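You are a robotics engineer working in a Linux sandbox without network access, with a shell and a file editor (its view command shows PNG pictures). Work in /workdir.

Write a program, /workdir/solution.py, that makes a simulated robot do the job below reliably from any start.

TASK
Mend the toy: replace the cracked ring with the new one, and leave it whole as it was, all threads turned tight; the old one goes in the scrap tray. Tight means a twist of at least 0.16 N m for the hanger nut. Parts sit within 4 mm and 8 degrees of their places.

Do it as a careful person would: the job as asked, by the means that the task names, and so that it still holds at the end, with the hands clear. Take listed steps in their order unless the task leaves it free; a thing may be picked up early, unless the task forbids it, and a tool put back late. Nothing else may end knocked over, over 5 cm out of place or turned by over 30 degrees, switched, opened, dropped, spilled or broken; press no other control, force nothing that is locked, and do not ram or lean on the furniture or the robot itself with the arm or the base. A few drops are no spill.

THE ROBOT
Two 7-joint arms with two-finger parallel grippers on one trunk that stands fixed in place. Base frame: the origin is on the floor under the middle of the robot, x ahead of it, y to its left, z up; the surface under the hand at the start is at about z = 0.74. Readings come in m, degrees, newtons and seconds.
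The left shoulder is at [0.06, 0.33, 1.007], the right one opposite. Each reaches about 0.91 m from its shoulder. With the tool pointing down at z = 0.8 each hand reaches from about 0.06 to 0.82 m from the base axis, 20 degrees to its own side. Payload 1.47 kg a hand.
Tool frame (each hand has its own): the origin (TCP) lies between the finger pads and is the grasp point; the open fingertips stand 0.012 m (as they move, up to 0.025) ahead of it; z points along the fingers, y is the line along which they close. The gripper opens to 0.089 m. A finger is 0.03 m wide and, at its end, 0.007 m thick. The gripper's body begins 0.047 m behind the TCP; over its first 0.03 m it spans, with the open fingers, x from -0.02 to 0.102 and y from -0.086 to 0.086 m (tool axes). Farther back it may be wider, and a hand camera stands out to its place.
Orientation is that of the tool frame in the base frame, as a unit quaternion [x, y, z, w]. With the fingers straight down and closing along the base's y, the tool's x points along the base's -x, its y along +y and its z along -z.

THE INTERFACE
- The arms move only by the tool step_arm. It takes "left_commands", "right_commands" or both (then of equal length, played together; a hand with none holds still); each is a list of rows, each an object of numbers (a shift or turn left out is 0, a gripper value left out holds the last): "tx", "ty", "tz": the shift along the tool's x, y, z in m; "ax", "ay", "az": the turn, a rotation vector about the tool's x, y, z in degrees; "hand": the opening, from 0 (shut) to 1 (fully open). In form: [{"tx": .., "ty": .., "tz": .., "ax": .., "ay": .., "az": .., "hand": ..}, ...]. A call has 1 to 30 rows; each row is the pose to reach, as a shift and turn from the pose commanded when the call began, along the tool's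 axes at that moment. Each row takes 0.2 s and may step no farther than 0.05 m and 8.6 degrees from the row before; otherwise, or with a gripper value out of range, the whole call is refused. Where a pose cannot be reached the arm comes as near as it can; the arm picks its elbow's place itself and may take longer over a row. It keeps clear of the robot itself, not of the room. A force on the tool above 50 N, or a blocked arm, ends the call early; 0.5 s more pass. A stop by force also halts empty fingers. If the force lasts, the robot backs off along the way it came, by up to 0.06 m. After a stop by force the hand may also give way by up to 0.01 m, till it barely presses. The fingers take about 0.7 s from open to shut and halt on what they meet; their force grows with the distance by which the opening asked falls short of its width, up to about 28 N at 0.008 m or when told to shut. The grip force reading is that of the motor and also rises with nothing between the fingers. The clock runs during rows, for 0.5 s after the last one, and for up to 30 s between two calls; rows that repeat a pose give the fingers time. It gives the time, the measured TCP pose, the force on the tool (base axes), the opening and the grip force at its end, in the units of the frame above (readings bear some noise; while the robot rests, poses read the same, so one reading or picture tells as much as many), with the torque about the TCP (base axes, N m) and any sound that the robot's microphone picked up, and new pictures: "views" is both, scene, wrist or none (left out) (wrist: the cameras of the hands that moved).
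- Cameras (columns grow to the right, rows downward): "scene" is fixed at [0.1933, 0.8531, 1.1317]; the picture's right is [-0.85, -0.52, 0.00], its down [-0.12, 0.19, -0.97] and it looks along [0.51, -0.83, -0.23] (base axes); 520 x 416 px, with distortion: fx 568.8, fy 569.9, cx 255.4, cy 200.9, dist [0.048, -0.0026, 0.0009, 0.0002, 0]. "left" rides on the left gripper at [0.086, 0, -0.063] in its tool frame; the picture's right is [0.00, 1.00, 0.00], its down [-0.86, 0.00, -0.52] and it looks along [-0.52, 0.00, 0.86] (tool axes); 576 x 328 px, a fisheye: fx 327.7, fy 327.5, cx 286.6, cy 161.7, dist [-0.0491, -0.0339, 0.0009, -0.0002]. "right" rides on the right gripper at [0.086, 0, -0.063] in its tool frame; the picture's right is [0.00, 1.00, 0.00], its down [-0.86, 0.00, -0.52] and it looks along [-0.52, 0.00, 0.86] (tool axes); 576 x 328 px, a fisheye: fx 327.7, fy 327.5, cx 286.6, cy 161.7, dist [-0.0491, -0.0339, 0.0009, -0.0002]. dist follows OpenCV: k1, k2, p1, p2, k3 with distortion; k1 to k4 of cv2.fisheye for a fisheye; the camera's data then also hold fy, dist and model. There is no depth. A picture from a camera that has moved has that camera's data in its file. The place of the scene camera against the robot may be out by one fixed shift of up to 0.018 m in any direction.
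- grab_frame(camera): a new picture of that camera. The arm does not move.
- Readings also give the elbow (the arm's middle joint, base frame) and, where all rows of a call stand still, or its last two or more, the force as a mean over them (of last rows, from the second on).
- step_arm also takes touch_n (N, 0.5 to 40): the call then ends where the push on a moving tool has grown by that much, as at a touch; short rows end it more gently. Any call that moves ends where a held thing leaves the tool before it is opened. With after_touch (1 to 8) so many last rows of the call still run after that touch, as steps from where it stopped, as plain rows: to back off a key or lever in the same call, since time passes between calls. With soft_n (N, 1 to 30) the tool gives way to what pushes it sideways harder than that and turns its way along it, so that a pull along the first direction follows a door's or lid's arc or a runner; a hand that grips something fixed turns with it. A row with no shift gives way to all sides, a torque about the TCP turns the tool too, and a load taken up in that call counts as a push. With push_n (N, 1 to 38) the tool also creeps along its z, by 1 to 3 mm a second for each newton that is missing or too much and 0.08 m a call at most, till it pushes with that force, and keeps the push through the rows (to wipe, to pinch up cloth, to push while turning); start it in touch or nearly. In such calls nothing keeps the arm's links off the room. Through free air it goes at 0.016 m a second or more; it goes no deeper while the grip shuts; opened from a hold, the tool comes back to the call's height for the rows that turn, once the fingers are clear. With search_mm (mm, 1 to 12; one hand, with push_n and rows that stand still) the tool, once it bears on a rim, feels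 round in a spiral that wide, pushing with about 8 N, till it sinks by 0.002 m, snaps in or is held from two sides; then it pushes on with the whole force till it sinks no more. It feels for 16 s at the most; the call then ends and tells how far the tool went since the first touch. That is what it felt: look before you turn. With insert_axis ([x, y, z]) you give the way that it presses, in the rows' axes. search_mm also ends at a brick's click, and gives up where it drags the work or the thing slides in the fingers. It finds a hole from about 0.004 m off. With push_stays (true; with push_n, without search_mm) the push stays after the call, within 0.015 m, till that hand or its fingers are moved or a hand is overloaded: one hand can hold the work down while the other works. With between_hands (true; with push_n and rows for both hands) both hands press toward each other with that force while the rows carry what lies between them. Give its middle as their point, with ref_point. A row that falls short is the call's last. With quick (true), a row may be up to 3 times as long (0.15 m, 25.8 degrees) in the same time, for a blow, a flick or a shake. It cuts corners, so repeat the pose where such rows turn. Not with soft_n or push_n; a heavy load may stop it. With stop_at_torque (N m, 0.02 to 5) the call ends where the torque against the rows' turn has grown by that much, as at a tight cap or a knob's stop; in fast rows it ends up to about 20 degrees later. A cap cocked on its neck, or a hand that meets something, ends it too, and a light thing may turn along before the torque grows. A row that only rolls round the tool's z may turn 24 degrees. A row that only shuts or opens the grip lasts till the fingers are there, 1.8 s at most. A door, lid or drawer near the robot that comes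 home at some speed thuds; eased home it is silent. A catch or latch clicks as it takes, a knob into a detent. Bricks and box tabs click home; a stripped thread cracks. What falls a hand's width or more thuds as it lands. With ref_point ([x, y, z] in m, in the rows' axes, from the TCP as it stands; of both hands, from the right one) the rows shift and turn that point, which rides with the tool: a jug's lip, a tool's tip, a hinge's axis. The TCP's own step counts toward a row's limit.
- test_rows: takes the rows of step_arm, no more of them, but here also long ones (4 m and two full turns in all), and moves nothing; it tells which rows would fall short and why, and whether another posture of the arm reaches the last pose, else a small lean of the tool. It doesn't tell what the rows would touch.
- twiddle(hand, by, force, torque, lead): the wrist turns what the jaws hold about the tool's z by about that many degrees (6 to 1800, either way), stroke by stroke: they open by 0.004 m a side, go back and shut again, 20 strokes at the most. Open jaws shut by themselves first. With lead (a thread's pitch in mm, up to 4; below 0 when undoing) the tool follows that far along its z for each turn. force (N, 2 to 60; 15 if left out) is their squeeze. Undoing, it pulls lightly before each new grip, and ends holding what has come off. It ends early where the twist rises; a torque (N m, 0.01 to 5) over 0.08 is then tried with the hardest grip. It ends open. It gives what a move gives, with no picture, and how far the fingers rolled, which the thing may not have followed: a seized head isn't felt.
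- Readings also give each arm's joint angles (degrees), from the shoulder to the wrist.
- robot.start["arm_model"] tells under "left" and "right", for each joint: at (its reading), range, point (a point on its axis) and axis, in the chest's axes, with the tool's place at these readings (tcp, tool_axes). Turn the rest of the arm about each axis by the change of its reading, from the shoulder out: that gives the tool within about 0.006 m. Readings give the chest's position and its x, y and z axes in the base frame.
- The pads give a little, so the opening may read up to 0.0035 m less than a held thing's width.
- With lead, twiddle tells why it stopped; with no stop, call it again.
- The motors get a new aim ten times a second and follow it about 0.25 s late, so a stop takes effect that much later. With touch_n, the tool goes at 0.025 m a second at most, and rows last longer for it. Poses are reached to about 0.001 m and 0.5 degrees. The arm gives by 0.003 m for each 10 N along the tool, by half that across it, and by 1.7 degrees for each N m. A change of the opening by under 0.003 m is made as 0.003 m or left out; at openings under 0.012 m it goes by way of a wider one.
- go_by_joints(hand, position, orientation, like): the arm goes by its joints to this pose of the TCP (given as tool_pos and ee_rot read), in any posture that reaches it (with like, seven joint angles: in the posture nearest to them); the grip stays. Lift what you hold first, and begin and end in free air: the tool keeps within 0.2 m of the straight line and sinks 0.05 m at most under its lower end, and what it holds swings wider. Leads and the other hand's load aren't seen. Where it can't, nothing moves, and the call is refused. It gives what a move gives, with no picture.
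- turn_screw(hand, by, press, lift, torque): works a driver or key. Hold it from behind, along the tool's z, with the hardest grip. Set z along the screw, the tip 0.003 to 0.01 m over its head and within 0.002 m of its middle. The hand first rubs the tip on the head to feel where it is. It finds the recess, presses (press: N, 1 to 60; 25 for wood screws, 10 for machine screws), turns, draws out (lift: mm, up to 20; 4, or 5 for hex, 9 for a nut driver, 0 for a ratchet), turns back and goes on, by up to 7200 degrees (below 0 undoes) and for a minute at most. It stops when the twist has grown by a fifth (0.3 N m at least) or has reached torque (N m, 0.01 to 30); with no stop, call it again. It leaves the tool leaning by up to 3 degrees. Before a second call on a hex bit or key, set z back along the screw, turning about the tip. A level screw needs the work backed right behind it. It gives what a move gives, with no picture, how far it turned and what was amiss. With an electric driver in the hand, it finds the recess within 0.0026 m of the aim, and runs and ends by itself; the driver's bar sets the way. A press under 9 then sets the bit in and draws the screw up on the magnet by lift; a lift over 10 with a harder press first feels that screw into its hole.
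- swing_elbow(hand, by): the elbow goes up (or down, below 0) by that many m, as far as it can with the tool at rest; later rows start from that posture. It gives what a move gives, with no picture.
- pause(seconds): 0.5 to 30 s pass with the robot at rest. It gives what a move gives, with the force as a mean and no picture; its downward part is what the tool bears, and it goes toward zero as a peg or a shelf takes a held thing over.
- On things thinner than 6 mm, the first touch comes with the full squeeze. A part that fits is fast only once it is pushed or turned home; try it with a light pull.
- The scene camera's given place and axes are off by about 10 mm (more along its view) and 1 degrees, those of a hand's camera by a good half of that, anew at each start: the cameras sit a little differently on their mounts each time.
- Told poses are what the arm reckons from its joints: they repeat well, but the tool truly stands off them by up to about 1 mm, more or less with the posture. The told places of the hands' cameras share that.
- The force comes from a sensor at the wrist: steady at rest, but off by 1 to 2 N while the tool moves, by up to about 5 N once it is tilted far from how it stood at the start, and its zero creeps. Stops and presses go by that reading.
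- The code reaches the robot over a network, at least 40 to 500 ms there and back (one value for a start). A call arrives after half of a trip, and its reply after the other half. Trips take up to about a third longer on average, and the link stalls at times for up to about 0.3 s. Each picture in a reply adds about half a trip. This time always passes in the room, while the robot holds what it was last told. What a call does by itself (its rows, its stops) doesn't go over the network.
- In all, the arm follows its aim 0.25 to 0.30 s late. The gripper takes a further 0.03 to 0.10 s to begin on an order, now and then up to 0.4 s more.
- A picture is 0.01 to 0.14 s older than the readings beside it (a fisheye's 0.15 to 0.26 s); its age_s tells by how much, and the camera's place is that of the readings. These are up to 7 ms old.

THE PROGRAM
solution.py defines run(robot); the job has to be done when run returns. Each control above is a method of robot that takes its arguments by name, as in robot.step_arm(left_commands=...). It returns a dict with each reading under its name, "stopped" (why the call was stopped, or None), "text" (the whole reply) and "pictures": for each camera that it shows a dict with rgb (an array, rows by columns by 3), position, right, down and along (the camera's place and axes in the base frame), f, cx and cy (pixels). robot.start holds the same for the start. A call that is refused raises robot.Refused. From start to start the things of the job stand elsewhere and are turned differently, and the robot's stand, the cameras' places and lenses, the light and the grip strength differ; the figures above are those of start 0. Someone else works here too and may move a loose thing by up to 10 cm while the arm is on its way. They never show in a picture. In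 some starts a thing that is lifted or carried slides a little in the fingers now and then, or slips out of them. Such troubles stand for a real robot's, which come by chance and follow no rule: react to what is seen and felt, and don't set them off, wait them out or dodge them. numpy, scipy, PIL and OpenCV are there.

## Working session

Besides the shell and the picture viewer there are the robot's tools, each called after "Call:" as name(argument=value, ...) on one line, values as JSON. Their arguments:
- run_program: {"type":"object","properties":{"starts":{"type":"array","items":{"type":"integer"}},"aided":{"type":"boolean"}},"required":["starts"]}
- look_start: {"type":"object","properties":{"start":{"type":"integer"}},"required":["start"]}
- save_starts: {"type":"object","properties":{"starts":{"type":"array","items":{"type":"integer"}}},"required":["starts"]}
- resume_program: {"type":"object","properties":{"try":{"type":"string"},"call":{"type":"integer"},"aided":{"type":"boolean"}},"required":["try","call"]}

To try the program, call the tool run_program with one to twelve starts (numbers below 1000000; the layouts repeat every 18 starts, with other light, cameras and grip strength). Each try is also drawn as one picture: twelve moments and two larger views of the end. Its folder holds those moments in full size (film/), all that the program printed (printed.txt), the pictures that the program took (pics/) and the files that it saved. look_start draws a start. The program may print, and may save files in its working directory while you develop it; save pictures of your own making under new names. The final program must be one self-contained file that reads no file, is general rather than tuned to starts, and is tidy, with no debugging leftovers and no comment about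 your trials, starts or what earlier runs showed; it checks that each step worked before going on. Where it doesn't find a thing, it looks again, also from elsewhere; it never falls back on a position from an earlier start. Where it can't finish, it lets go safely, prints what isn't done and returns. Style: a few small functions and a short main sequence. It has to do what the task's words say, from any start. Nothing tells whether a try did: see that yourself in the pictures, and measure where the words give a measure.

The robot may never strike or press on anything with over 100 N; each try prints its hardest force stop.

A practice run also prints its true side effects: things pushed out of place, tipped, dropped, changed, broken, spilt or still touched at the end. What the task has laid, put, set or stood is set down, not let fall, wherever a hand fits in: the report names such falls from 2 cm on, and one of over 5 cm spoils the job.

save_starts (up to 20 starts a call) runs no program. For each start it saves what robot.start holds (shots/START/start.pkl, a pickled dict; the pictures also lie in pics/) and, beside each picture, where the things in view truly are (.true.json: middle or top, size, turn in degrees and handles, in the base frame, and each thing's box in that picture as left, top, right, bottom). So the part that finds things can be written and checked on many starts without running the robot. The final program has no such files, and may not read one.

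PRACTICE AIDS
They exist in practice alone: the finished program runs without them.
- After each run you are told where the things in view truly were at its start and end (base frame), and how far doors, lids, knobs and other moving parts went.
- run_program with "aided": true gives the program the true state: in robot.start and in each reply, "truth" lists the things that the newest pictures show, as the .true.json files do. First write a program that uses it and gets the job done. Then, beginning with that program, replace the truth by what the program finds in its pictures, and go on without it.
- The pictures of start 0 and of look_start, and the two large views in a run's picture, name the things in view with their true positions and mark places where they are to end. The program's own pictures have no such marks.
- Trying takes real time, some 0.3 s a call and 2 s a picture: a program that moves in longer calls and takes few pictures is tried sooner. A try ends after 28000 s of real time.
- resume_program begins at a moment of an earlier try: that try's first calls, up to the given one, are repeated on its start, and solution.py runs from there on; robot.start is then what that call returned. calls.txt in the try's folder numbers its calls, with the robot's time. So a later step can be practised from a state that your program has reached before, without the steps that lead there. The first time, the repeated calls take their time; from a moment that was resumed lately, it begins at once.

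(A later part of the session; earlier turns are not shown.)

View /workdir/my/m_left0.png

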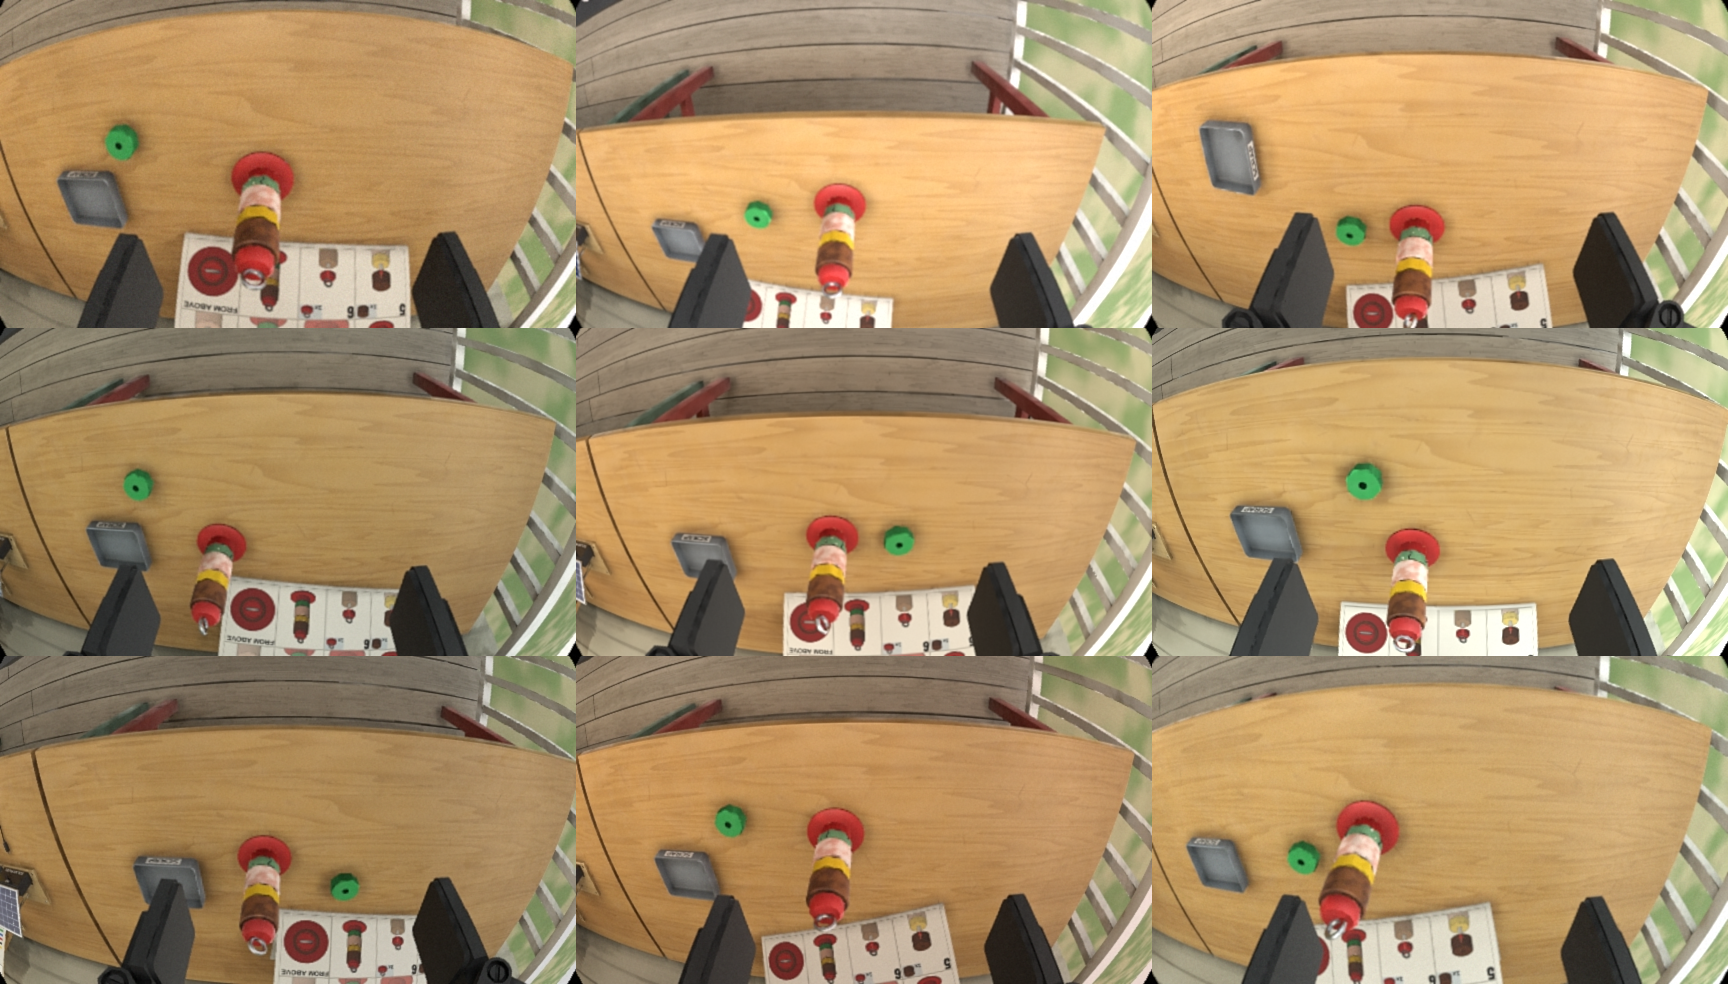

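View /workdir/my/m_right1.png

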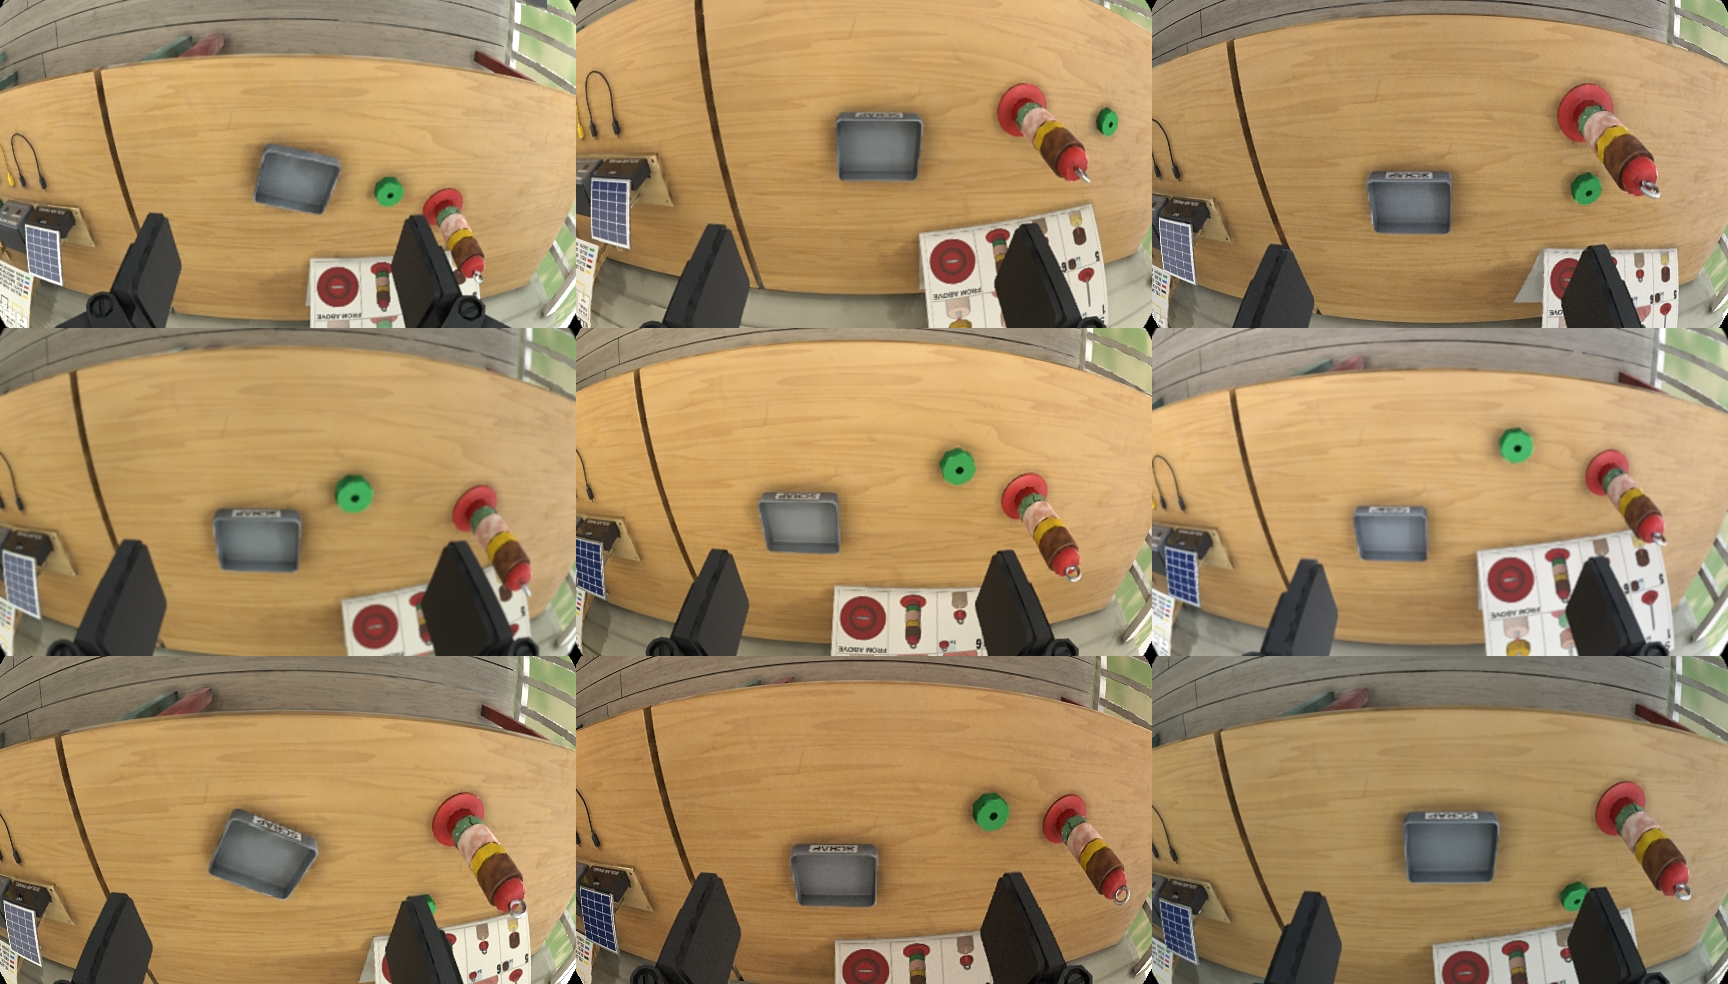

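```bash
cd /workdir; python3 -c "
from PIL import Image
M=Image.new('RGB',(1500,1000))
a=Image.open('shots/17/pics/000_scene.png').crop((140,200,270,416)).resize((600,997),Image.LANCZOS)
b=Image.open('shots/12/pics/000_scene.png').crop((270,100,500,300)).resize((900,783),Image.LANCZOS)
M.paste(a,(0,0));M.paste(b,(600,0));M.save('my/z.png')
"; for s in 1 3 4 5 6 7 8 9 13 14; do python3 -c "
import json
for c in ('scene','left','right'):
  print($s,c,[(t['name'],t.get('top',t.get('centre')),t['size'],t['yaw']) for t in json.load(open('shots/$s/pics/000_'+c+'.true.json'))['things'] if 'scrap' in t['name']])
"; done
```

```text
1 scene [('toy scrap', [0.725, -0.2, 0.744], [0.124, 0.104], -90.0)]
1 left [('toy scrap', [0.725, -0.2, 0.744], [0.124, 0.104], -90.0)]
1 right [('toy scrap', [0.725, -0.2, 0.744], [0.124, 0.104], -90.0)]
3 scene [('toy scrap', [0.675, -0.05, 0.744], [0.124, 0.104], -90.0)]
3 left [('toy scrap', [0.675, -0.05, 0.744], [0.124, 0.104], -90.0)]
3 right [('toy scrap', [0.675, -0.05, 0.744], [0.124, 0.104], -90.0)]
4 scene [('toy scrap', [0.725, -0.2, 0.744], [0.124, 0.104], -90.0)]
4 left [('toy scrap', [0.725, -0.2, 0.744], [0.124, 0.104], -90.0)]
4 right [('toy scrap', [0.725, -0.2, 0.744], [0.124, 0.104], -90.0)]
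5 scene [('toy scrap', [0.625, -0.15, 0.744], [0.124, 0.104], -90.0)]
5 left [('toy scrap', [0.625, -0.15, 0.744], [0.124, 0.104], -90.0)]
5 right [('toy scrap', [0.625, -0.15, 0.744], [0.124, 0.104], -90.0)]
6 scene [('toy scrap', [0.675, -0.05, 0.744], [0.124, 0.104], -90.0)]
6 left [('toy scrap', [0.675, -0.05, 0.744], [0.124, 0.104], -90.0)]
6 right [('toy scrap', [0.675, -0.05, 0.744], [0.124, 0.104], -90.0)]
7 scene [('toy scrap', [0.675, -0.2, 0.744], [0.124, 0.104], -90.0)]
7 left [('toy scrap', [0.675, -0.2, 0.744], [0.124, 0.104], -90.0)]
7 right [('toy scrap', [0.675, -0.2, 0.744], [0.124, 0.104], -90.0)]
8 scene [('toy scrap', [0.625, -0.1, 0.744], [0.124, 0.104], -90.0)]
8 left [('toy scrap', [0.625, -0.1, 0.744], [0.124, 0.104], -90.0)]
8 right [('toy scrap', [0.625, -0.1, 0.744], [0.124, 0.104], -90.0)]
9 scene [('toy scrap', [0.545, -0.031, 0.744], [0.124, 0.104], 76.0)]
9 left [('toy scrap', [0.545, -0.031, 0.744], [0.124, 0.104], 76.0)]
9 right [('toy scrap', [0.545, -0.031, 0.744], [0.124, 0.104], 76.0)]
13 scene [('toy scrap', [0.725, -0.2, 0.744], [0.124, 0.104], -90.0)]
13 left [('toy scrap', [0.725, -0.2, 0.744], [0.124, 0.104], -90.0)]
13 right [('toy scrap', [0.725, -0.2, 0.744], [0.124, 0.104], -90.0)]
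14 scene [('toy scrap', [0.675, -0.15, 0.744], [0.124, 0.104], -90.0)]
14 left [('toy scrap', [0.675, -0.15, 0.744], [0.124, 0.104], -90.0)]
14 right [('toy scrap', [0.675, -0.15, 0.744], [0.124, 0.104], -90.0)]
```

View /workdir/my/z.png

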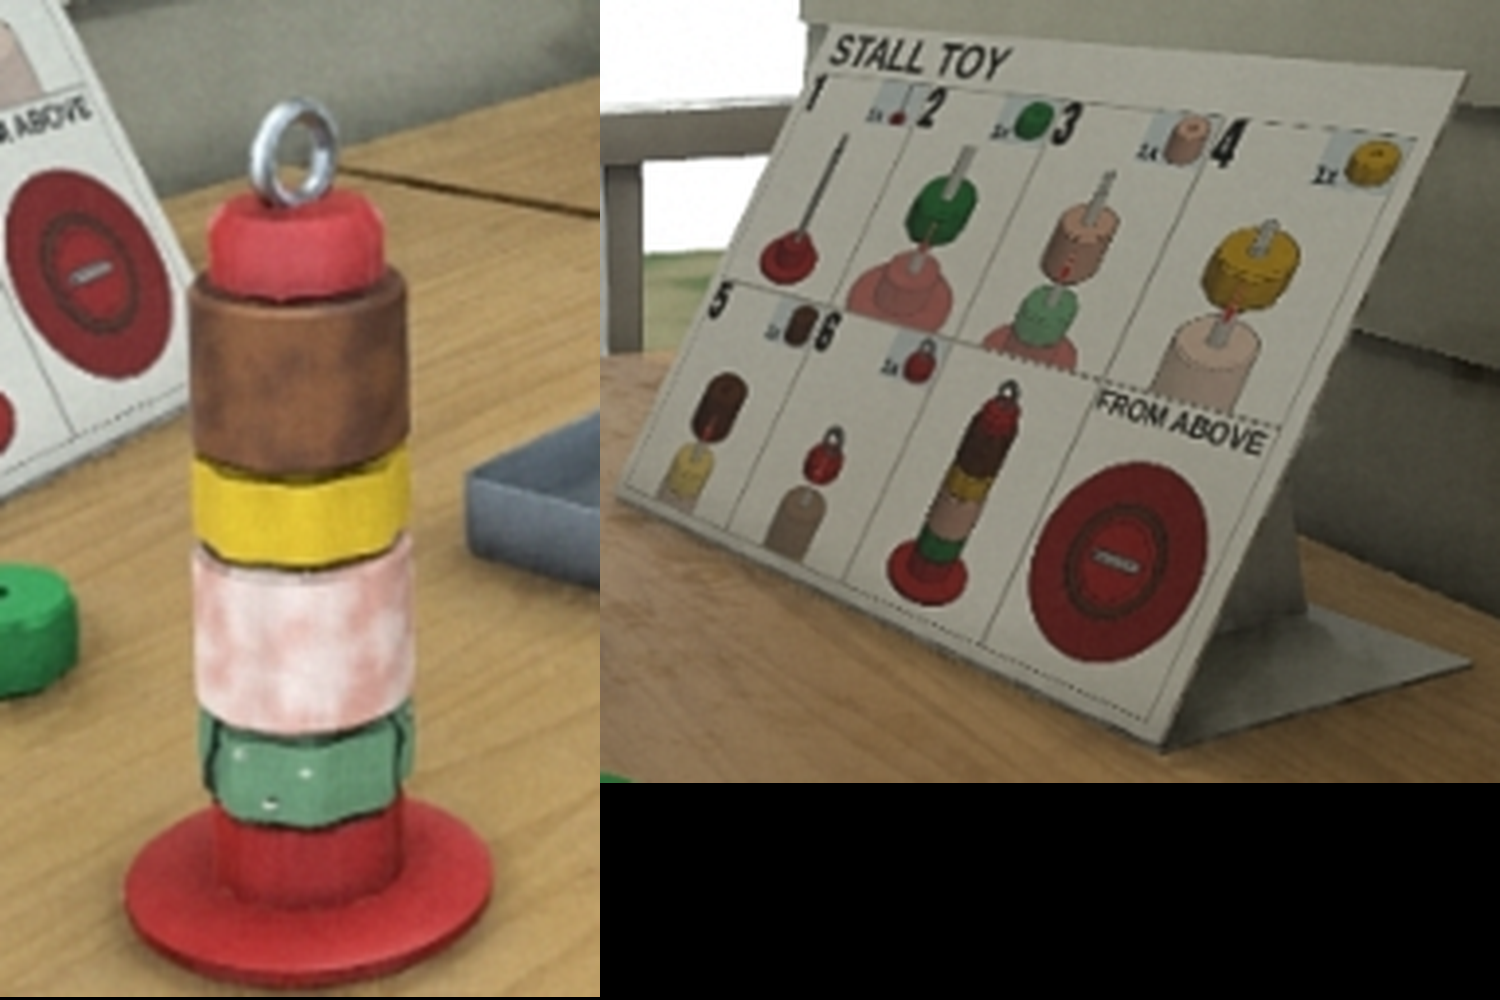

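```bash
mkdir -p /workdir/dev && cd /workdir/dev && cat > lib0.py <<'EOF'
import numpy as np, cv2
from scipy.spatial.transform import Rotation as Rot

UP = np.array([0., 0., 1.])

def attitude(heading, pitch):
    """tool z points `pitch` deg below level along `heading`; camera on the near/under side"""
    h, p = np.radians(heading), np.radians(pitch)
    f = np.array([np.cos(h), np.sin(h), 0.])
    z = f*np.cos(p) - UP*np.sin(p)
    y = np.array([-np.sin(h), np.cos(h), 0.])
    return np.column_stack([np.cross(y, z), y, z])

class Bot:
    def __init__(s, robot):
        s.r = robot; s.last = robot.start; s.truth = {}
        s.note(robot.start)
    def note(s, rep):
        s.last = rep
        for t in rep.get('truth') or []:
            s.truth[t['name']] = t
        return rep
    def pose(s, h):
        return np.array(s.last[h+'_tool_pos']), Rot.from_quat(s.last[h+'_ee_rot']).as_matrix()
    def rows(s, h, p, R, step=0.03, turn=7., hand=None, hold=0):
        p0, R0 = s.pose(h)
        d = R0.T @ (np.asarray(p)-p0)
        a = np.degrees(Rot.from_matrix(R0.T @ R).as_rotvec())
        n = int(max(1, np.ceil(np.linalg.norm(d)/step), np.ceil(np.linalg.norm(a)/turn)))
        out = []
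        for k in list(range(1, n+1))+[n]*hold:
            row = dict(zip(('tx','ty','tz','ax','ay','az'), map(float, np.r_[d, a]*k/n)))
            if hand is not None: row['hand'] = hand
            out.append(row)
        return out
    def move(s, h, p, R=None, step=0.03, turn=7., hand=None, hold=0, **kw):
        if R is None: R = s.pose(h)[1]
        while True:
            rows = s.rows(h, p, R, step, turn, hand, hold)
            rep = s.note(s.r.step_arm(**{h+'_commands': rows[:30]}, **kw))
            if len(rows) <= 30 or rep['stopped']: break
        if rep['stopped']: print('   stopped:', rep['stopped'])
        return rep
    def grip(s, h, v, **kw):
        return s.note(s.r.step_arm(**{h+'_commands': [{'hand': v}]*2}, **kw))
    def show(s, h, tag=''):
        L = s.last
        print(tag, 't', L['time_s'], L[h+'_tool_pos'], L[h+'_ee_rot'], 'F', L[h+'_contact_force'], 'T', L[h+'_torque'], 'w', L[h+'_gripper_width'], L[h+'_gripper_force'], L[h+'_joint angles'])
    def tell(s, *names):
        for n in names:
            t = s.truth.get(n)
            if t: print('      ', n, t['centre'], t['yaw'], t['tilt'])
EOF
cat > e1.py <<'EOF'
def run(robot):
    b = Bot(robot)
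    c = np.array(b.truth['toy spindle']['centre'])
    R = attitude(0, 90)
    b.move('left', [c[0], c[1], 1.02], R, views='both'); b.show('left')
    b.move('left', [c[0], c[1], 0.932], R, hand=0.8, step=0.02, views='both'); b.show('left')
    b.note(robot.pause(seconds=1)); b.show('left', 'zero')
    r = b.grip('left', 0., views='both'); b.show('left', 'grip'); print(r['text'])
    b.move('left', [c[0], c[1], 0.942], R, step=0.005, views='both'); b.show('left', 'lift')
    b.note(robot.pause(seconds=1)); b.show('left', 'weigh'); b.tell('toy spindle', 'hanger nut')
    b.move('left', [c[0], c[1], 0.925], R, step=0.005, touch_n=8, views='both'); b.show('left', 'down')
    b.tell('toy spindle', 'hanger nut')
    r = b.note(robot.twiddle(hand='left', by=-90, force=30, lead=-2)); print(r['text'])
    r = b.note(robot.grab_frame(camera='scene')); print(r.keys()); print(r['text'])
    b.tell('toy spindle', 'hanger nut', 'brown molasses lick')
EOF
cat lib0.py e1.py > ../solution.py
```

```text
(no output)
```

Call:
run_program(starts=[0], aided=true)

```text
start 0: the program ran to its end; ended at 22 s after 9 calls; force stops 0; side effects: none; picture: runs/002_start0/film.png
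truly, at the start (base frame, m): toy spindle middle [0.585, 0.223, 0.829], turned -107.0 degrees; ring middle [0.511, 0.005, 0.753], turned -67.0 degrees; pink salt lick middle [0.585, 0.223, 0.817], turned -107.0 degrees; yellow roller middle [0.585, 0.223, 0.851], turned -107.0 degrees; brown molasses lick middle [0.585, 0.223, 0.885], turned -107.0 degrees; hanger nut middle [0.585, 0.223, 0.93], turned -107.0 degrees; cracked ring middle [0.585, 0.223, 0.783], turned -107.0 degrees; toy scrap top [0.625, -0.1, 0.744], turned -90.0 degrees; scrap tray middle [0.625, -0.1, 0.755], turned -90.0 degrees
truly, at the end (base frame, m): toy spindle middle [0.585, 0.222, 0.829], turned -17.0 degrees; ring middle [0.511, 0.005, 0.753], turned -67.0 degrees; pink salt lick middle [0.585, 0.222, 0.817], turned -17.0 degrees; yellow roller middle [0.585, 0.222, 0.851], turned -17.0 degrees; brown molasses lick middle [0.585, 0.222, 0.885], turned -17.0 degrees; hanger nut middle [0.585, 0.222, 0.93], turned -17.0 degrees; cracked ring middle [0.585, 0.222, 0.783], turned -17.0 degrees; toy scrap top [0.625, -0.1, 0.744], turned -90.0 degrees; stall toy leaflet middle [0.82, 0.275, 0.873], turned -96.0 degrees; scrap tray middle [0.625, -0.1, 0.755], turned -90.0 degrees
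.6, -29.4, 66.6, -148.4]
left_elbow: [0.2092, 0.409, 1.2521]
right_tool_pos: [0.3884, -0.0492, 1.0519]
right_ee_rot: [0.001, 1.0, 0.001, 0.0]
right_contact_force: [-0.1, 0.1, -0.3]
right_mean force: [-0.18, 0.05, -0.15]
right_torque: [-0.01, -0.02, 0.0]
right_gripper_width: 0.0888
right_gripper_force: 0.0
right_joint angles: [36.9, -9.3, 3.3, 113.0, 0.6, 76.2, -139.9]
right_elbow: [0.062, -0.325, 1.305]
left joints allow a turn about the tool's z of: [40.0, -340.0]
chest position: [0.0001, 0.0001, 1.0071]
chest axes: [[1.0, 0.0, 0.0], [0.0, 1.0, 0.0], [0.0, 0.0, 1.0]]
lift t 9.8 [0.585, 0.2233, 0.9432] [0.0, 1.0, 0.0, 0.001] F [-0.2, -0.2, -7.4] T [-0.01, -0.05, 0.0] w 0.0424 27.7 [134.8, -28.8, -112.4, 102.8, -28.8, 68.0, -148.8]
weigh t 11.8 [0.5847, 0.2231, 0.9424] [0.0, 1.0, 0.0, 0.0] F [-0.2, 0.2, -7.6] T [-0.03, -0.03, 0.0] w 0.0424 27.5 [134.9, -28.8, -112.5, 102.8, -28.8, 68.0, -148.8]
       toy spindle [0.584, 0.223, 0.84] -107.0 0
       hanger nut [0.585, 0.223, 0.94] -107.0 0
   stopped: stopped in row 4 (left hand): the force on the tool changed by as much as was asked; the commanded pose now lies on the row's line, as far along as the tool got
down t 13.5 [0.5856, 0.2227, 0.9318] [0.0, 1.0, 0.0, 0.001] F [0.3, -0.1, -5.9] T [0.0, -0.04, 0.01] w 0.0424 27.6 [135.3, -30.0, -112.9, 103.5, -30.1, 67.0, -147.9]
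       toy spindle [0.586, 0.223, 0.829] -107.0 0
       hanger nut [0.586, 0.223, 0.93] -107.0 0
time_s: 21.3
left_tool_pos: [0.5853, 0.2227, 0.9322]
left_ee_rot: [0.708, -0.706, -0.001, 0.001]
left_contact_force: [-0.1, 0.1, 0.0]
left_mean force: [-0.36, 0.27, -0.5]
left_torque: [-0.01, -0.01, 0.0]
left_gripper_width: 0.0631
left_gripper_force: 0.1
left_joint angles: [132.9, -34.0, -108.3, 102.7, -34.4, 69.4, -55.0]
left_elbow: [0.217, 0.426, 1.2411]
right_tool_pos: [0.3884, -0.0492, 1.0519]
right_ee_rot: [0.001, 1.0, 0.001, 0.0]
right_contact_force: [0.0, 0.0, 0.1]
right_mean force: [-0.02, -0.02, 0.03]
right_torque: [0.0, 0.0, -0.01]
right_gripper_width: 0.0888
right_gripper_force: 0.0
right_joint angles: [36.9, -9.3, 3.4, 113.0, 0.6, 76.2, -139.9]
right_elbow: [0.062, -0.325, 1.305]
chest position: [0.0001, 0.0001, 1.0071]
chest axes: [[1.0, 0.0, 0.0], [0.0, 1.0, 0.0], [0.0, 0.0, 1.0]]
fingers rolled: -90.0
strokes: 2
dict_keys(['stopped', 'text', 'taken', 'truth', 'pictures'])
taken
       toy spindle [0.585, 0.222, 0.829] -17.0 0
       hanger nut [0.585, 0.222, 0.93] -17.0 0
       brown molasses lick [0.585, 0.222, 0.885] -17.0 0
```

View /workdir/runs/002_start0/film.png

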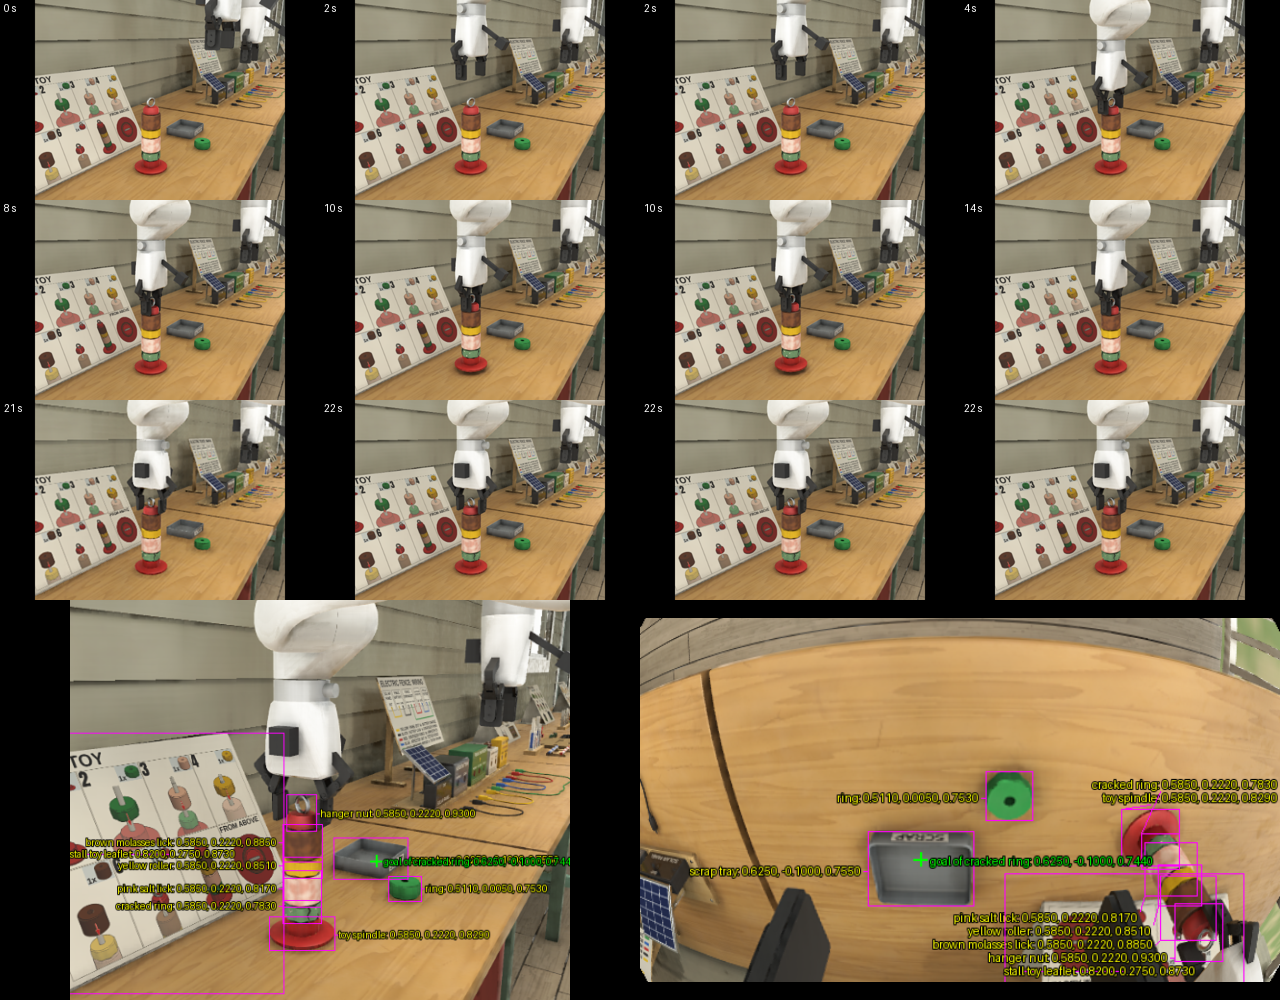

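```bash
cd /workdir/runs/002_start0; ls . pics film; cat calls.txt | cut -c1-200; grep -n -i "twid\|why\|rolled" printed.txt
```

```text
.:
calls.txt
film
film.png
pics
printed.txt
solution.py

film:
00_0s.png
01_2s.png
02_2s.png
03_4s.png
04_8s.png
05_10s.png
06_10s.png
07_14s.png
08_21s.png
09_22s.png
10_22s.png
11_22s.png

pics:
000_left.json
000_left.png
000_right.json
000_right.png
000_scene.json
000_scene.png
001_left.json
001_left.png
001_scene.json
001_scene.png
002_left.json
002_left.png
002_scene.json
002_scene.png
004_left.json
004_left.png
004_scene.json
004_scene.png
005_left.json
005_left.png
005_scene.json
005_scene.png
007_left.json
007_left.png
007_scene.json
007_scene.png
010_scene.json
010_scene.png
1 2.4 s step_arm
2 4.5 s step_arm
3 6.5 s pause
4 8.1 s step_arm
5 9.8 s step_arm
6 11.8 s pause
7 13.5 s step_arm
8 21.3 s twiddle
9 21.6 s grab_frame
56:fingers rolled: -90.0
```

```bash
cd /workdir/dev && cat > e2.py <<'EOF'
def run(robot):
    b = Bot(robot)
    c = np.array(b.truth['toy spindle']['centre'])
    R = attitude(0, 90)
    b.move('left', [c[0], c[1], 1.02], R); b.show('left')
    b.move('left', [c[0], c[1], 0.932], R, hand=0.8, step=0.02); b.show('left')
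    r = b.grip('left', 0.); b.show('left', 'grip')
    for k in range(6):
        r = b.note(robot.step_arm(left_commands=[{'az': 0}]*2+[{'az': -2*i} for i in range(1, 6)], push_n=25, views='scene'))
        b.show('left', 'turn'); print(r['stopped']); b.tell('toy spindle', 'hanger nut', 'brown molasses lick')
    print(r['text'])
    for k in range(6):
        r = b.note(robot.twiddle(hand='left', by=-360, force=20, lead=-2)); print(r['text'].split('chest axes')[1][50:], r['stopped']); b.show('left')
        b.note(robot.grab_frame(camera='scene')); b.last = r
        b.tell('toy spindle', 'hanger nut', 'brown molasses lick')
        if r['left_gripper_force'] > 5: break
    p, R = b.pose('left')
    b.move('left', p+[0,0,0.03], R, step=0.01, views='both'); b.show('left')
    b.tell('toy spindle', 'hanger nut', 'brown molasses lick')
EOF
cat lib0.py e2.py > ../solution.py
```

```text
(no output)
```

Call:
run_program(starts=[17], aided=true)

```text
start 17: the program ran to its end; ended at 256 s after 22 calls; force stops 0; side effects: none; picture: runs/003_start17/film.png
truly, at the start (base frame, m): toy spindle middle [0.524, 0.246, 0.829], turned -91.0 degrees; ring middle [0.697, 0.2, 0.753], turned 129.0 degrees; pink salt lick middle [0.524, 0.246, 0.817], turned -91.0 degrees; yellow roller middle [0.524, 0.246, 0.851], turned -91.0 degrees; brown molasses lick middle [0.524, 0.246, 0.885], turned -91.0 degrees; hanger nut middle [0.524, 0.246, 0.93], turned -91.0 degrees; cracked ring middle [0.524, 0.246, 0.783], turned -91.0 degrees; toy scrap top [0.582, -0.023, 0.744], turned -90.0 degrees; scrap tray middle [0.582, -0.023, 0.755], turned -90.0 degrees
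truly, at the end (base frame, m): toy spindle middle [0.527, 0.247, 0.829], turned -83.0 degrees; ring middle [0.697, 0.2, 0.753], turned 129.0 degrees; pink salt lick middle [0.527, 0.247, 0.817], turned -81.0 degrees; yellow roller middle [0.527, 0.247, 0.851], turned -81.0 degrees; brown molasses lick middle [0.527, 0.247, 0.885], turned -81.0 degrees; hanger nut middle [0.527, 0.247, 0.93], turned -80.0 degrees; cracked ring middle [0.527, 0.247, 0.783], turned -81.0 degrees; toy scrap top [0.582, -0.023, 0.744], turned -90.0 degrees; scrap tray middle [0.582, -0.023, 0.755], turned -90.0 degrees; stall toy leaflet middle [0.889, 0.167, 0.873], turned -81.0 degrees
 [[1.0, 0.0, 0.0004], [0.0, 1.0, 0.0002], [-0.0004, -0.0002, 1.0]]
0]]
fingers rolled: -360.0
strokes: 3 None
 t 48.6 [0.5247, 0.2468, 0.9315] [0.949, 0.317, 0.0, 0.0] F [-0.1, -0.1, -0.1] T [0.02, -0.01, 0.01] w 0.0649 0.1 [65.2, 4.6, -56.1, 119.9, 4.5, 57.6, 43.7]
       toy spindle [0.524, 0.247, 0.829] -58.0 0
       hanger nut [0.524, 0.247, 0.93] -55.0 0
       brown molasses lick [0.524, 0.246, 0.885] -56.0 0
0]]
fingers rolled: -360.0
strokes: 4 None
 t 89.0 [0.525, 0.2468, 0.9334] [0.99, 0.14, 0.002, -0.004] F [0.0, -0.1, 0.0] T [0.01, 0.0, 0.01] w 0.0649 0.1 [41.8, 2.9, -31.8, 119.8, 1.2, 57.7, 25.5]
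       toy spindle [0.525, 0.247, 0.829] -79.0 0
       hanger nut [0.525, 0.247, 0.93] -76.0 0
       brown molasses lick [0.525, 0.247, 0.885] -76.0 0
0]]
fingers rolled: -360.0
strokes: 4 None
 t 129.9 [0.5238, 0.2464, 0.9353] [0.99, 0.137, 0.002, -0.006] F [0.0, -0.1, 0.0] T [0.01, 0.0, 0.01] w 0.0649 0.1 [26.7, 2.3, -16.4, 119.8, 0.0, 58.0, 26.1]
       toy spindle [0.523, 0.247, 0.829] -80.0 0
       hanger nut [0.523, 0.247, 0.93] -78.0 0
       brown molasses lick [0.523, 0.246, 0.885] -78.0 0
0]]
fingers rolled: -360.0
strokes: 4 None
 t 170.8 [0.5238, 0.2464, 0.937] [0.991, 0.135, 0.002, -0.006] F [-0.2, -0.2, 0.0] T [0.02, -0.04, 0.01] w 0.0649 0.0 [17.9, 2.1, -7.5, 119.6, -0.5, 58.3, 26.3]
       toy spindle [0.524, 0.247, 0.829] -81.0 0
       hanger nut [0.524, 0.247, 0.93] -79.0 0
       brown molasses lick [0.524, 0.246, 0.885] -79.0 0
0]]
fingers rolled: -360.0
strokes: 4 None
 t 211.7 [0.5236, 0.2456, 0.939] [0.99, 0.139, 0.002, -0.007] F [-0.1, -0.2, 0.0] T [0.03, -0.01, 0.0] w 0.0649 0.1 [12.9, 2.0, -2.2, 119.4, -0.8, 58.6, 26.9]
       toy spindle [0.524, 0.246, 0.829] -82.0 0
       hanger nut [0.524, 0.246, 0.93] -79.0 0
       brown molasses lick [0.524, 0.246, 0.885] -79.0 0
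0]]
fingers rolled: -360.0
strokes: 4 None
 t 253.1 [0.5243, 0.2461, 0.9402] [0.991, 0.136, 0.001, -0.006] F [0.1, 0.1, 0.1] T [-0.01, 0.02, 0.01] w 0.0649 0.0 [9.9, 2.1, 0.6, 119.0, -0.8, 59.0, 26.7]
       toy spindle [0.527, 0.247, 0.829] -83.0 0
       hanger nut [0.527, 0.247, 0.93] -80.0 0
       brown molasses lick [0.527, 0.247, 0.885] -81.0 0
 t 255.7 [0.524, 0.246, 0.9703] [0.991, 0.136, 0.001, -0.006] F [-0.1, 0.0, 0.1] T [0.0, -0.01, 0.01] w 0.0649 0.0 [9.9, 0.4, 0.7, 115.9, -0.8, 63.8, 26.6]
       toy spindle [0.527, 0.247, 0.829] -83.0 0
       hanger nut [0.527, 0.247, 0.93] -80.0 0
       brown molasses lick [0.527, 0.247, 0.885] -81.0 0
```

```bash
cd /workdir/runs; d=$(ls -d */ | tail -1); echo $d; grep -v "^right\|^chest\|^left_" $d/printed.txt | cut -c1-220
```

```text
003_start17/
 t 2.6 [0.5243, 0.2462, 1.0201] [0.0, 1.0, 0.001, -0.001] F [-0.2, -0.5, -0.3] T [0.06, -0.03, 0.01] w 0.0888 0.1 [77.0, -2.8, -65.5, 109.4, -2.7, 71.9, -167.7]
 t 4.8 [0.5236, 0.2463, 0.9319] [0.0, 1.0, 0.0, 0.0] F [0.0, 0.1, -0.1] T [-0.02, -0.01, 0.0] w 0.0708 0.0 [77.0, 6.4, -68.5, 120.0, 7.0, 57.8, -175.1]
grip t 6.7 [0.5239, 0.2459, 0.9324] [0.001, 1.0, 0.001, -0.001] F [-1.7, -1.4, 0.4] T [-0.01, 0.03, 0.01] w 0.0441 27.6 [76.9, 6.6, -68.3, 119.8, 7.2, 58.0, -175.3]
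turn t 9.0 [0.5298, 0.2456, 0.9297] [-0.08, 0.997, 0.001, 0.007] F [0.2, -0.2, 24.5] T [0.34, 0.27, -0.36] w 0.0441 27.7 [76.4, 8.3, -68.3, 119.7, 8.9, 56.8, -167.3]
None
       toy spindle [0.529, 0.246, 0.829] -82.0 0
       hanger nut [0.529, 0.246, 0.93] -82.0 0
       brown molasses lick [0.529, 0.245, 0.885] -82.0 0
turn t 11.6 [0.5299, 0.247, 0.9296] [-0.167, 0.986, 0.001, 0.008] F [1.1, 0.5, 24.3] T [0.32, 0.29, -0.36] w 0.0441 28.0 [77.2, 8.6, -69.3, 119.7, 9.2, 56.8, -157.6]
None
       toy spindle [0.53, 0.247, 0.829] -73.0 0
       hanger nut [0.529, 0.247, 0.93] -72.0 0
       brown molasses lick [0.529, 0.247, 0.885] -73.0 0
turn t 14.2 [0.5293, 0.2472, 0.9297] [-0.254, 0.967, 0.001, 0.008] F [0.8, 1.4, 24.6] T [0.36, 0.34, -0.39] w 0.0441 27.8 [78.2, 9.0, -70.4, 119.7, 9.5, 57.0, -147.7]
None
       toy spindle [0.529, 0.247, 0.829] -64.0 0
       hanger nut [0.529, 0.247, 0.93] -62.0 0
       brown molasses lick [0.529, 0.247, 0.885] -63.0 0
turn t 16.8 [0.5294, 0.2475, 0.9296] [-0.338, 0.941, 0.001, 0.006] F [0.5, 2.4, 24.4] T [0.31, 0.37, -0.39] w 0.0441 27.5 [79.0, 9.7, -71.4, 119.5, 10.3, 57.3, -138.3]
None
       toy spindle [0.529, 0.248, 0.829] -54.0 0
       hanger nut [0.529, 0.248, 0.93] -53.0 0
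       brown molasses lick [0.529, 0.247, 0.885] -53.0 0
turn t 19.3 [0.5294, 0.2468, 0.9295] [-0.418, 0.909, 0.001, 0.005] F [-2.1, 1.7, 27.5] T [0.27, 0.41, -0.4] w 0.0441 26.9 [79.7, 10.6, -72.3, 119.2, 11.4, 57.7, -129.1]
None
       toy spindle [0.529, 0.247, 0.829] -45.0 0
       hanger nut [0.529, 0.247, 0.93] -43.0 0
       brown molasses lick [0.529, 0.246, 0.885] -43.0 0
turn t 21.9 [0.5295, 0.2472, 0.9295] [-0.496, 0.868, 0.001, 0.003] F [0.2, 1.2, 24.6] T [0.25, 0.36, -0.38] w 0.0441 27.8 [80.3, 11.4, -73.4, 119.0, 12.6, 58.1, -120.0]
None
       toy spindle [0.529, 0.247, 0.829] -35.0 0
       hanger nut [0.529, 0.247, 0.93] -33.0 0
       brown molasses lick [0.53, 0.246, 0.885] -33.0 0
time_s: 21.9
left joints allow a turn about the tool's z of: [60.0, -330.0]
0]]
fingers rolled: -360.0
strokes: 3 None
 t 48.6 [0.5247, 0.2468, 0.9315] [0.949, 0.317, 0.0, 0.0] F [-0.1, -0.1, -0.1] T [0.02, -0.01, 0.01] w 0.0649 0.1 [65.2, 4.6, -56.1, 119.9, 4.5, 57.6, 43.7]
       toy spindle [0.524, 0.247, 0.829] -58.0 0
       hanger nut [0.524, 0.247, 0.93] -55.0 0
       brown molasses lick [0.524, 0.246, 0.885] -56.0 0
0]]
fingers rolled: -360.0
strokes: 4 None
 t 89.0 [0.525, 0.2468, 0.9334] [0.99, 0.14, 0.002, -0.004] F [0.0, -0.1, 0.0] T [0.01, 0.0, 0.01] w 0.0649 0.1 [41.8, 2.9, -31.8, 119.8, 1.2, 57.7, 25.5]
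       toy spindle [0.525, 0.247, 0.829] -79.0 0
       hanger nut [0.525, 0.247, 0.93] -76.0 0
       brown molasses lick [0.525, 0.247, 0.885] -76.0 0
0]]
fingers rolled: -360.0
strokes: 4 None
 t 129.9 [0.5238, 0.2464, 0.9353] [0.99, 0.137, 0.002, -0.006] F [0.0, -0.1, 0.0] T [0.01, 0.0, 0.01] w 0.0649 0.1 [26.7, 2.3, -16.4, 119.8, 0.0, 58.0, 26.1]
       toy spindle [0.523, 0.247, 0.829] -80.0 0
       hanger nut [0.523, 0.247, 0.93] -78.0 0
       brown molasses lick [0.523, 0.246, 0.885] -78.0 0
0]]
fingers rolled: -360.0
strokes: 4 None
 t 170.8 [0.5238, 0.2464, 0.937] [0.991, 0.135, 0.002, -0.006] F [-0.2, -0.2, 0.0] T [0.02, -0.04, 0.01] w 0.0649 0.0 [17.9, 2.1, -7.5, 119.6, -0.5, 58.3, 26.3]
       toy spindle [0.524, 0.247, 0.829] -81.0 0
       hanger nut [0.524, 0.247, 0.93] -79.0 0
       brown molasses lick [0.524, 0.246, 0.885] -79.0 0
0]]
fingers rolled: -360.0
strokes: 4 None
 t 211.7 [0.5236, 0.2456, 0.939] [0.99, 0.139, 0.002, -0.007] F [-0.1, -0.2, 0.0] T [0.03, -0.01, 0.0] w 0.0649 0.1 [12.9, 2.0, -2.2, 119.4, -0.8, 58.6, 26.9]
       toy spindle [0.524, 0.246, 0.829] -82.0 0
       hanger nut [0.524, 0.246, 0.93] -79.0 0
       brown molasses lick [0.524, 0.246, 0.885] -79.0 0
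0]]
fingers rolled: -360.0
strokes: 4 None
 t 253.1 [0.5243, 0.2461, 0.9402] [0.991, 0.136, 0.001, -0.006] F [0.1, 0.1, 0.1] T [-0.01, 0.02, 0.01] w 0.0649 0.0 [9.9, 2.1, 0.6, 119.0, -0.8, 59.0, 26.7]
       toy spindle [0.527, 0.247, 0.829] -83.0 0
       hanger nut [0.527, 0.247, 0.93] -80.0 0
       brown molasses lick [0.527, 0.247, 0.885] -81.0 0
 t 255.7 [0.524, 0.246, 0.9703] [0.991, 0.136, 0.001, -0.006] F [-0.1, 0.0, 0.1] T [0.0, -0.01, 0.01] w 0.0649 0.0 [9.9, 0.4, 0.7, 115.9, -0.8, 63.8, 26.6]
       toy spindle [0.527, 0.247, 0.829] -83.0 0
       hanger nut [0.527, 0.247, 0.93] -80.0 0
       brown molasses lick [0.527, 0.247, 0.885] -81.0 0
```

```bash
cd /workdir/dev && cat > cam.py <<'EOF'
import numpy as np, cv2, json, pickle
from PIL import Image
def project(pic, P):
    P=np.asarray(P,float); d=P-np.asarray(pic['position'])
    x,y,z=(d@np.asarray(pic[k]) for k in ('right','down','along'))
    k=pic['dist']
    if pic['model']=='fisheye':
        r=np.hypot(x,y)+1e-12; t=np.arctan2(r,z); t2=t*t
        s=t*(1+t2*(k[0]+t2*(k[1]+t2*(k[2]+t2*k[3]))))/r
        u,v=x*s,y*s
        u=np.where(t<1.25,u,99)
    else:
        x,y=x/z,y/z; r2=x*x+y*y; s=1+r2*(k[0]+r2*(k[1]+r2*k[4]))
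        u=x*s+2*k[2]*x*y+k[3]*(r2+2*x*x); v=y*s+k[2]*(r2+2*y*y)+2*k[3]*x*y
        u=np.where(z>0,u,99)
    return np.stack([pic['f']*u+pic['cx'],pic['fy']*v+pic['cy']],-1)
def load(path):
    p=json.load(open(path+'.json')); p['rgb']=np.array(Image.open(path+'.png').convert('RGB'))
    for k in ('position','right','down','along','dist'): p[k]=np.array(p[k])
    return p
def ortho(pic,z=0.74,res=0.004,x0=1.1,x1=0.2,y0=0.8,y1=-0.5):
    X,Y=np.meshgrid(np.arange(x0,x1,-res),np.arange(y0,y1,-res),indexing='ij')
    uv=project(pic,np.stack([X,Y,X*0+z],-1)).astype(np.float32)
    return cv2.remap(pic['rgb'],uv[...,0],uv[...,1],cv2.INTER_LINEAR)
EOF
python3 -c "
from cam import *
tiles=[]
for s in range(18):
    L=ortho(load(f'../shots/{s}/pics/000_left'));R=ortho(load(f'../shots/{s}/pics/000_right'))
    m=(L.max(2)<70); L[m]=R[m]
    for x in np.arange(0.3,1.05,0.1):
        for y in np.arange(-0.4,0.75,0.1):
            cv2.circle(L,(int(round((0.8-y)/0.004)),int(round((1.1-x)/0.004))),2 if (abs(x-0.5)<.01 and abs(y)<.01) else 1,(0,0,255),-1)
    cv2.putText(L,str(s),(5,20),0,0.7,(255,0,255),2)
    tiles.append(L)
tiles+= [tiles[0]*0]*2
Image.fromarray(np.vstack([np.hstack(tiles[i*5:i*5+5]) for i in range(4)])).save('../my/z.png')
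"
```

```text
(no output)
```

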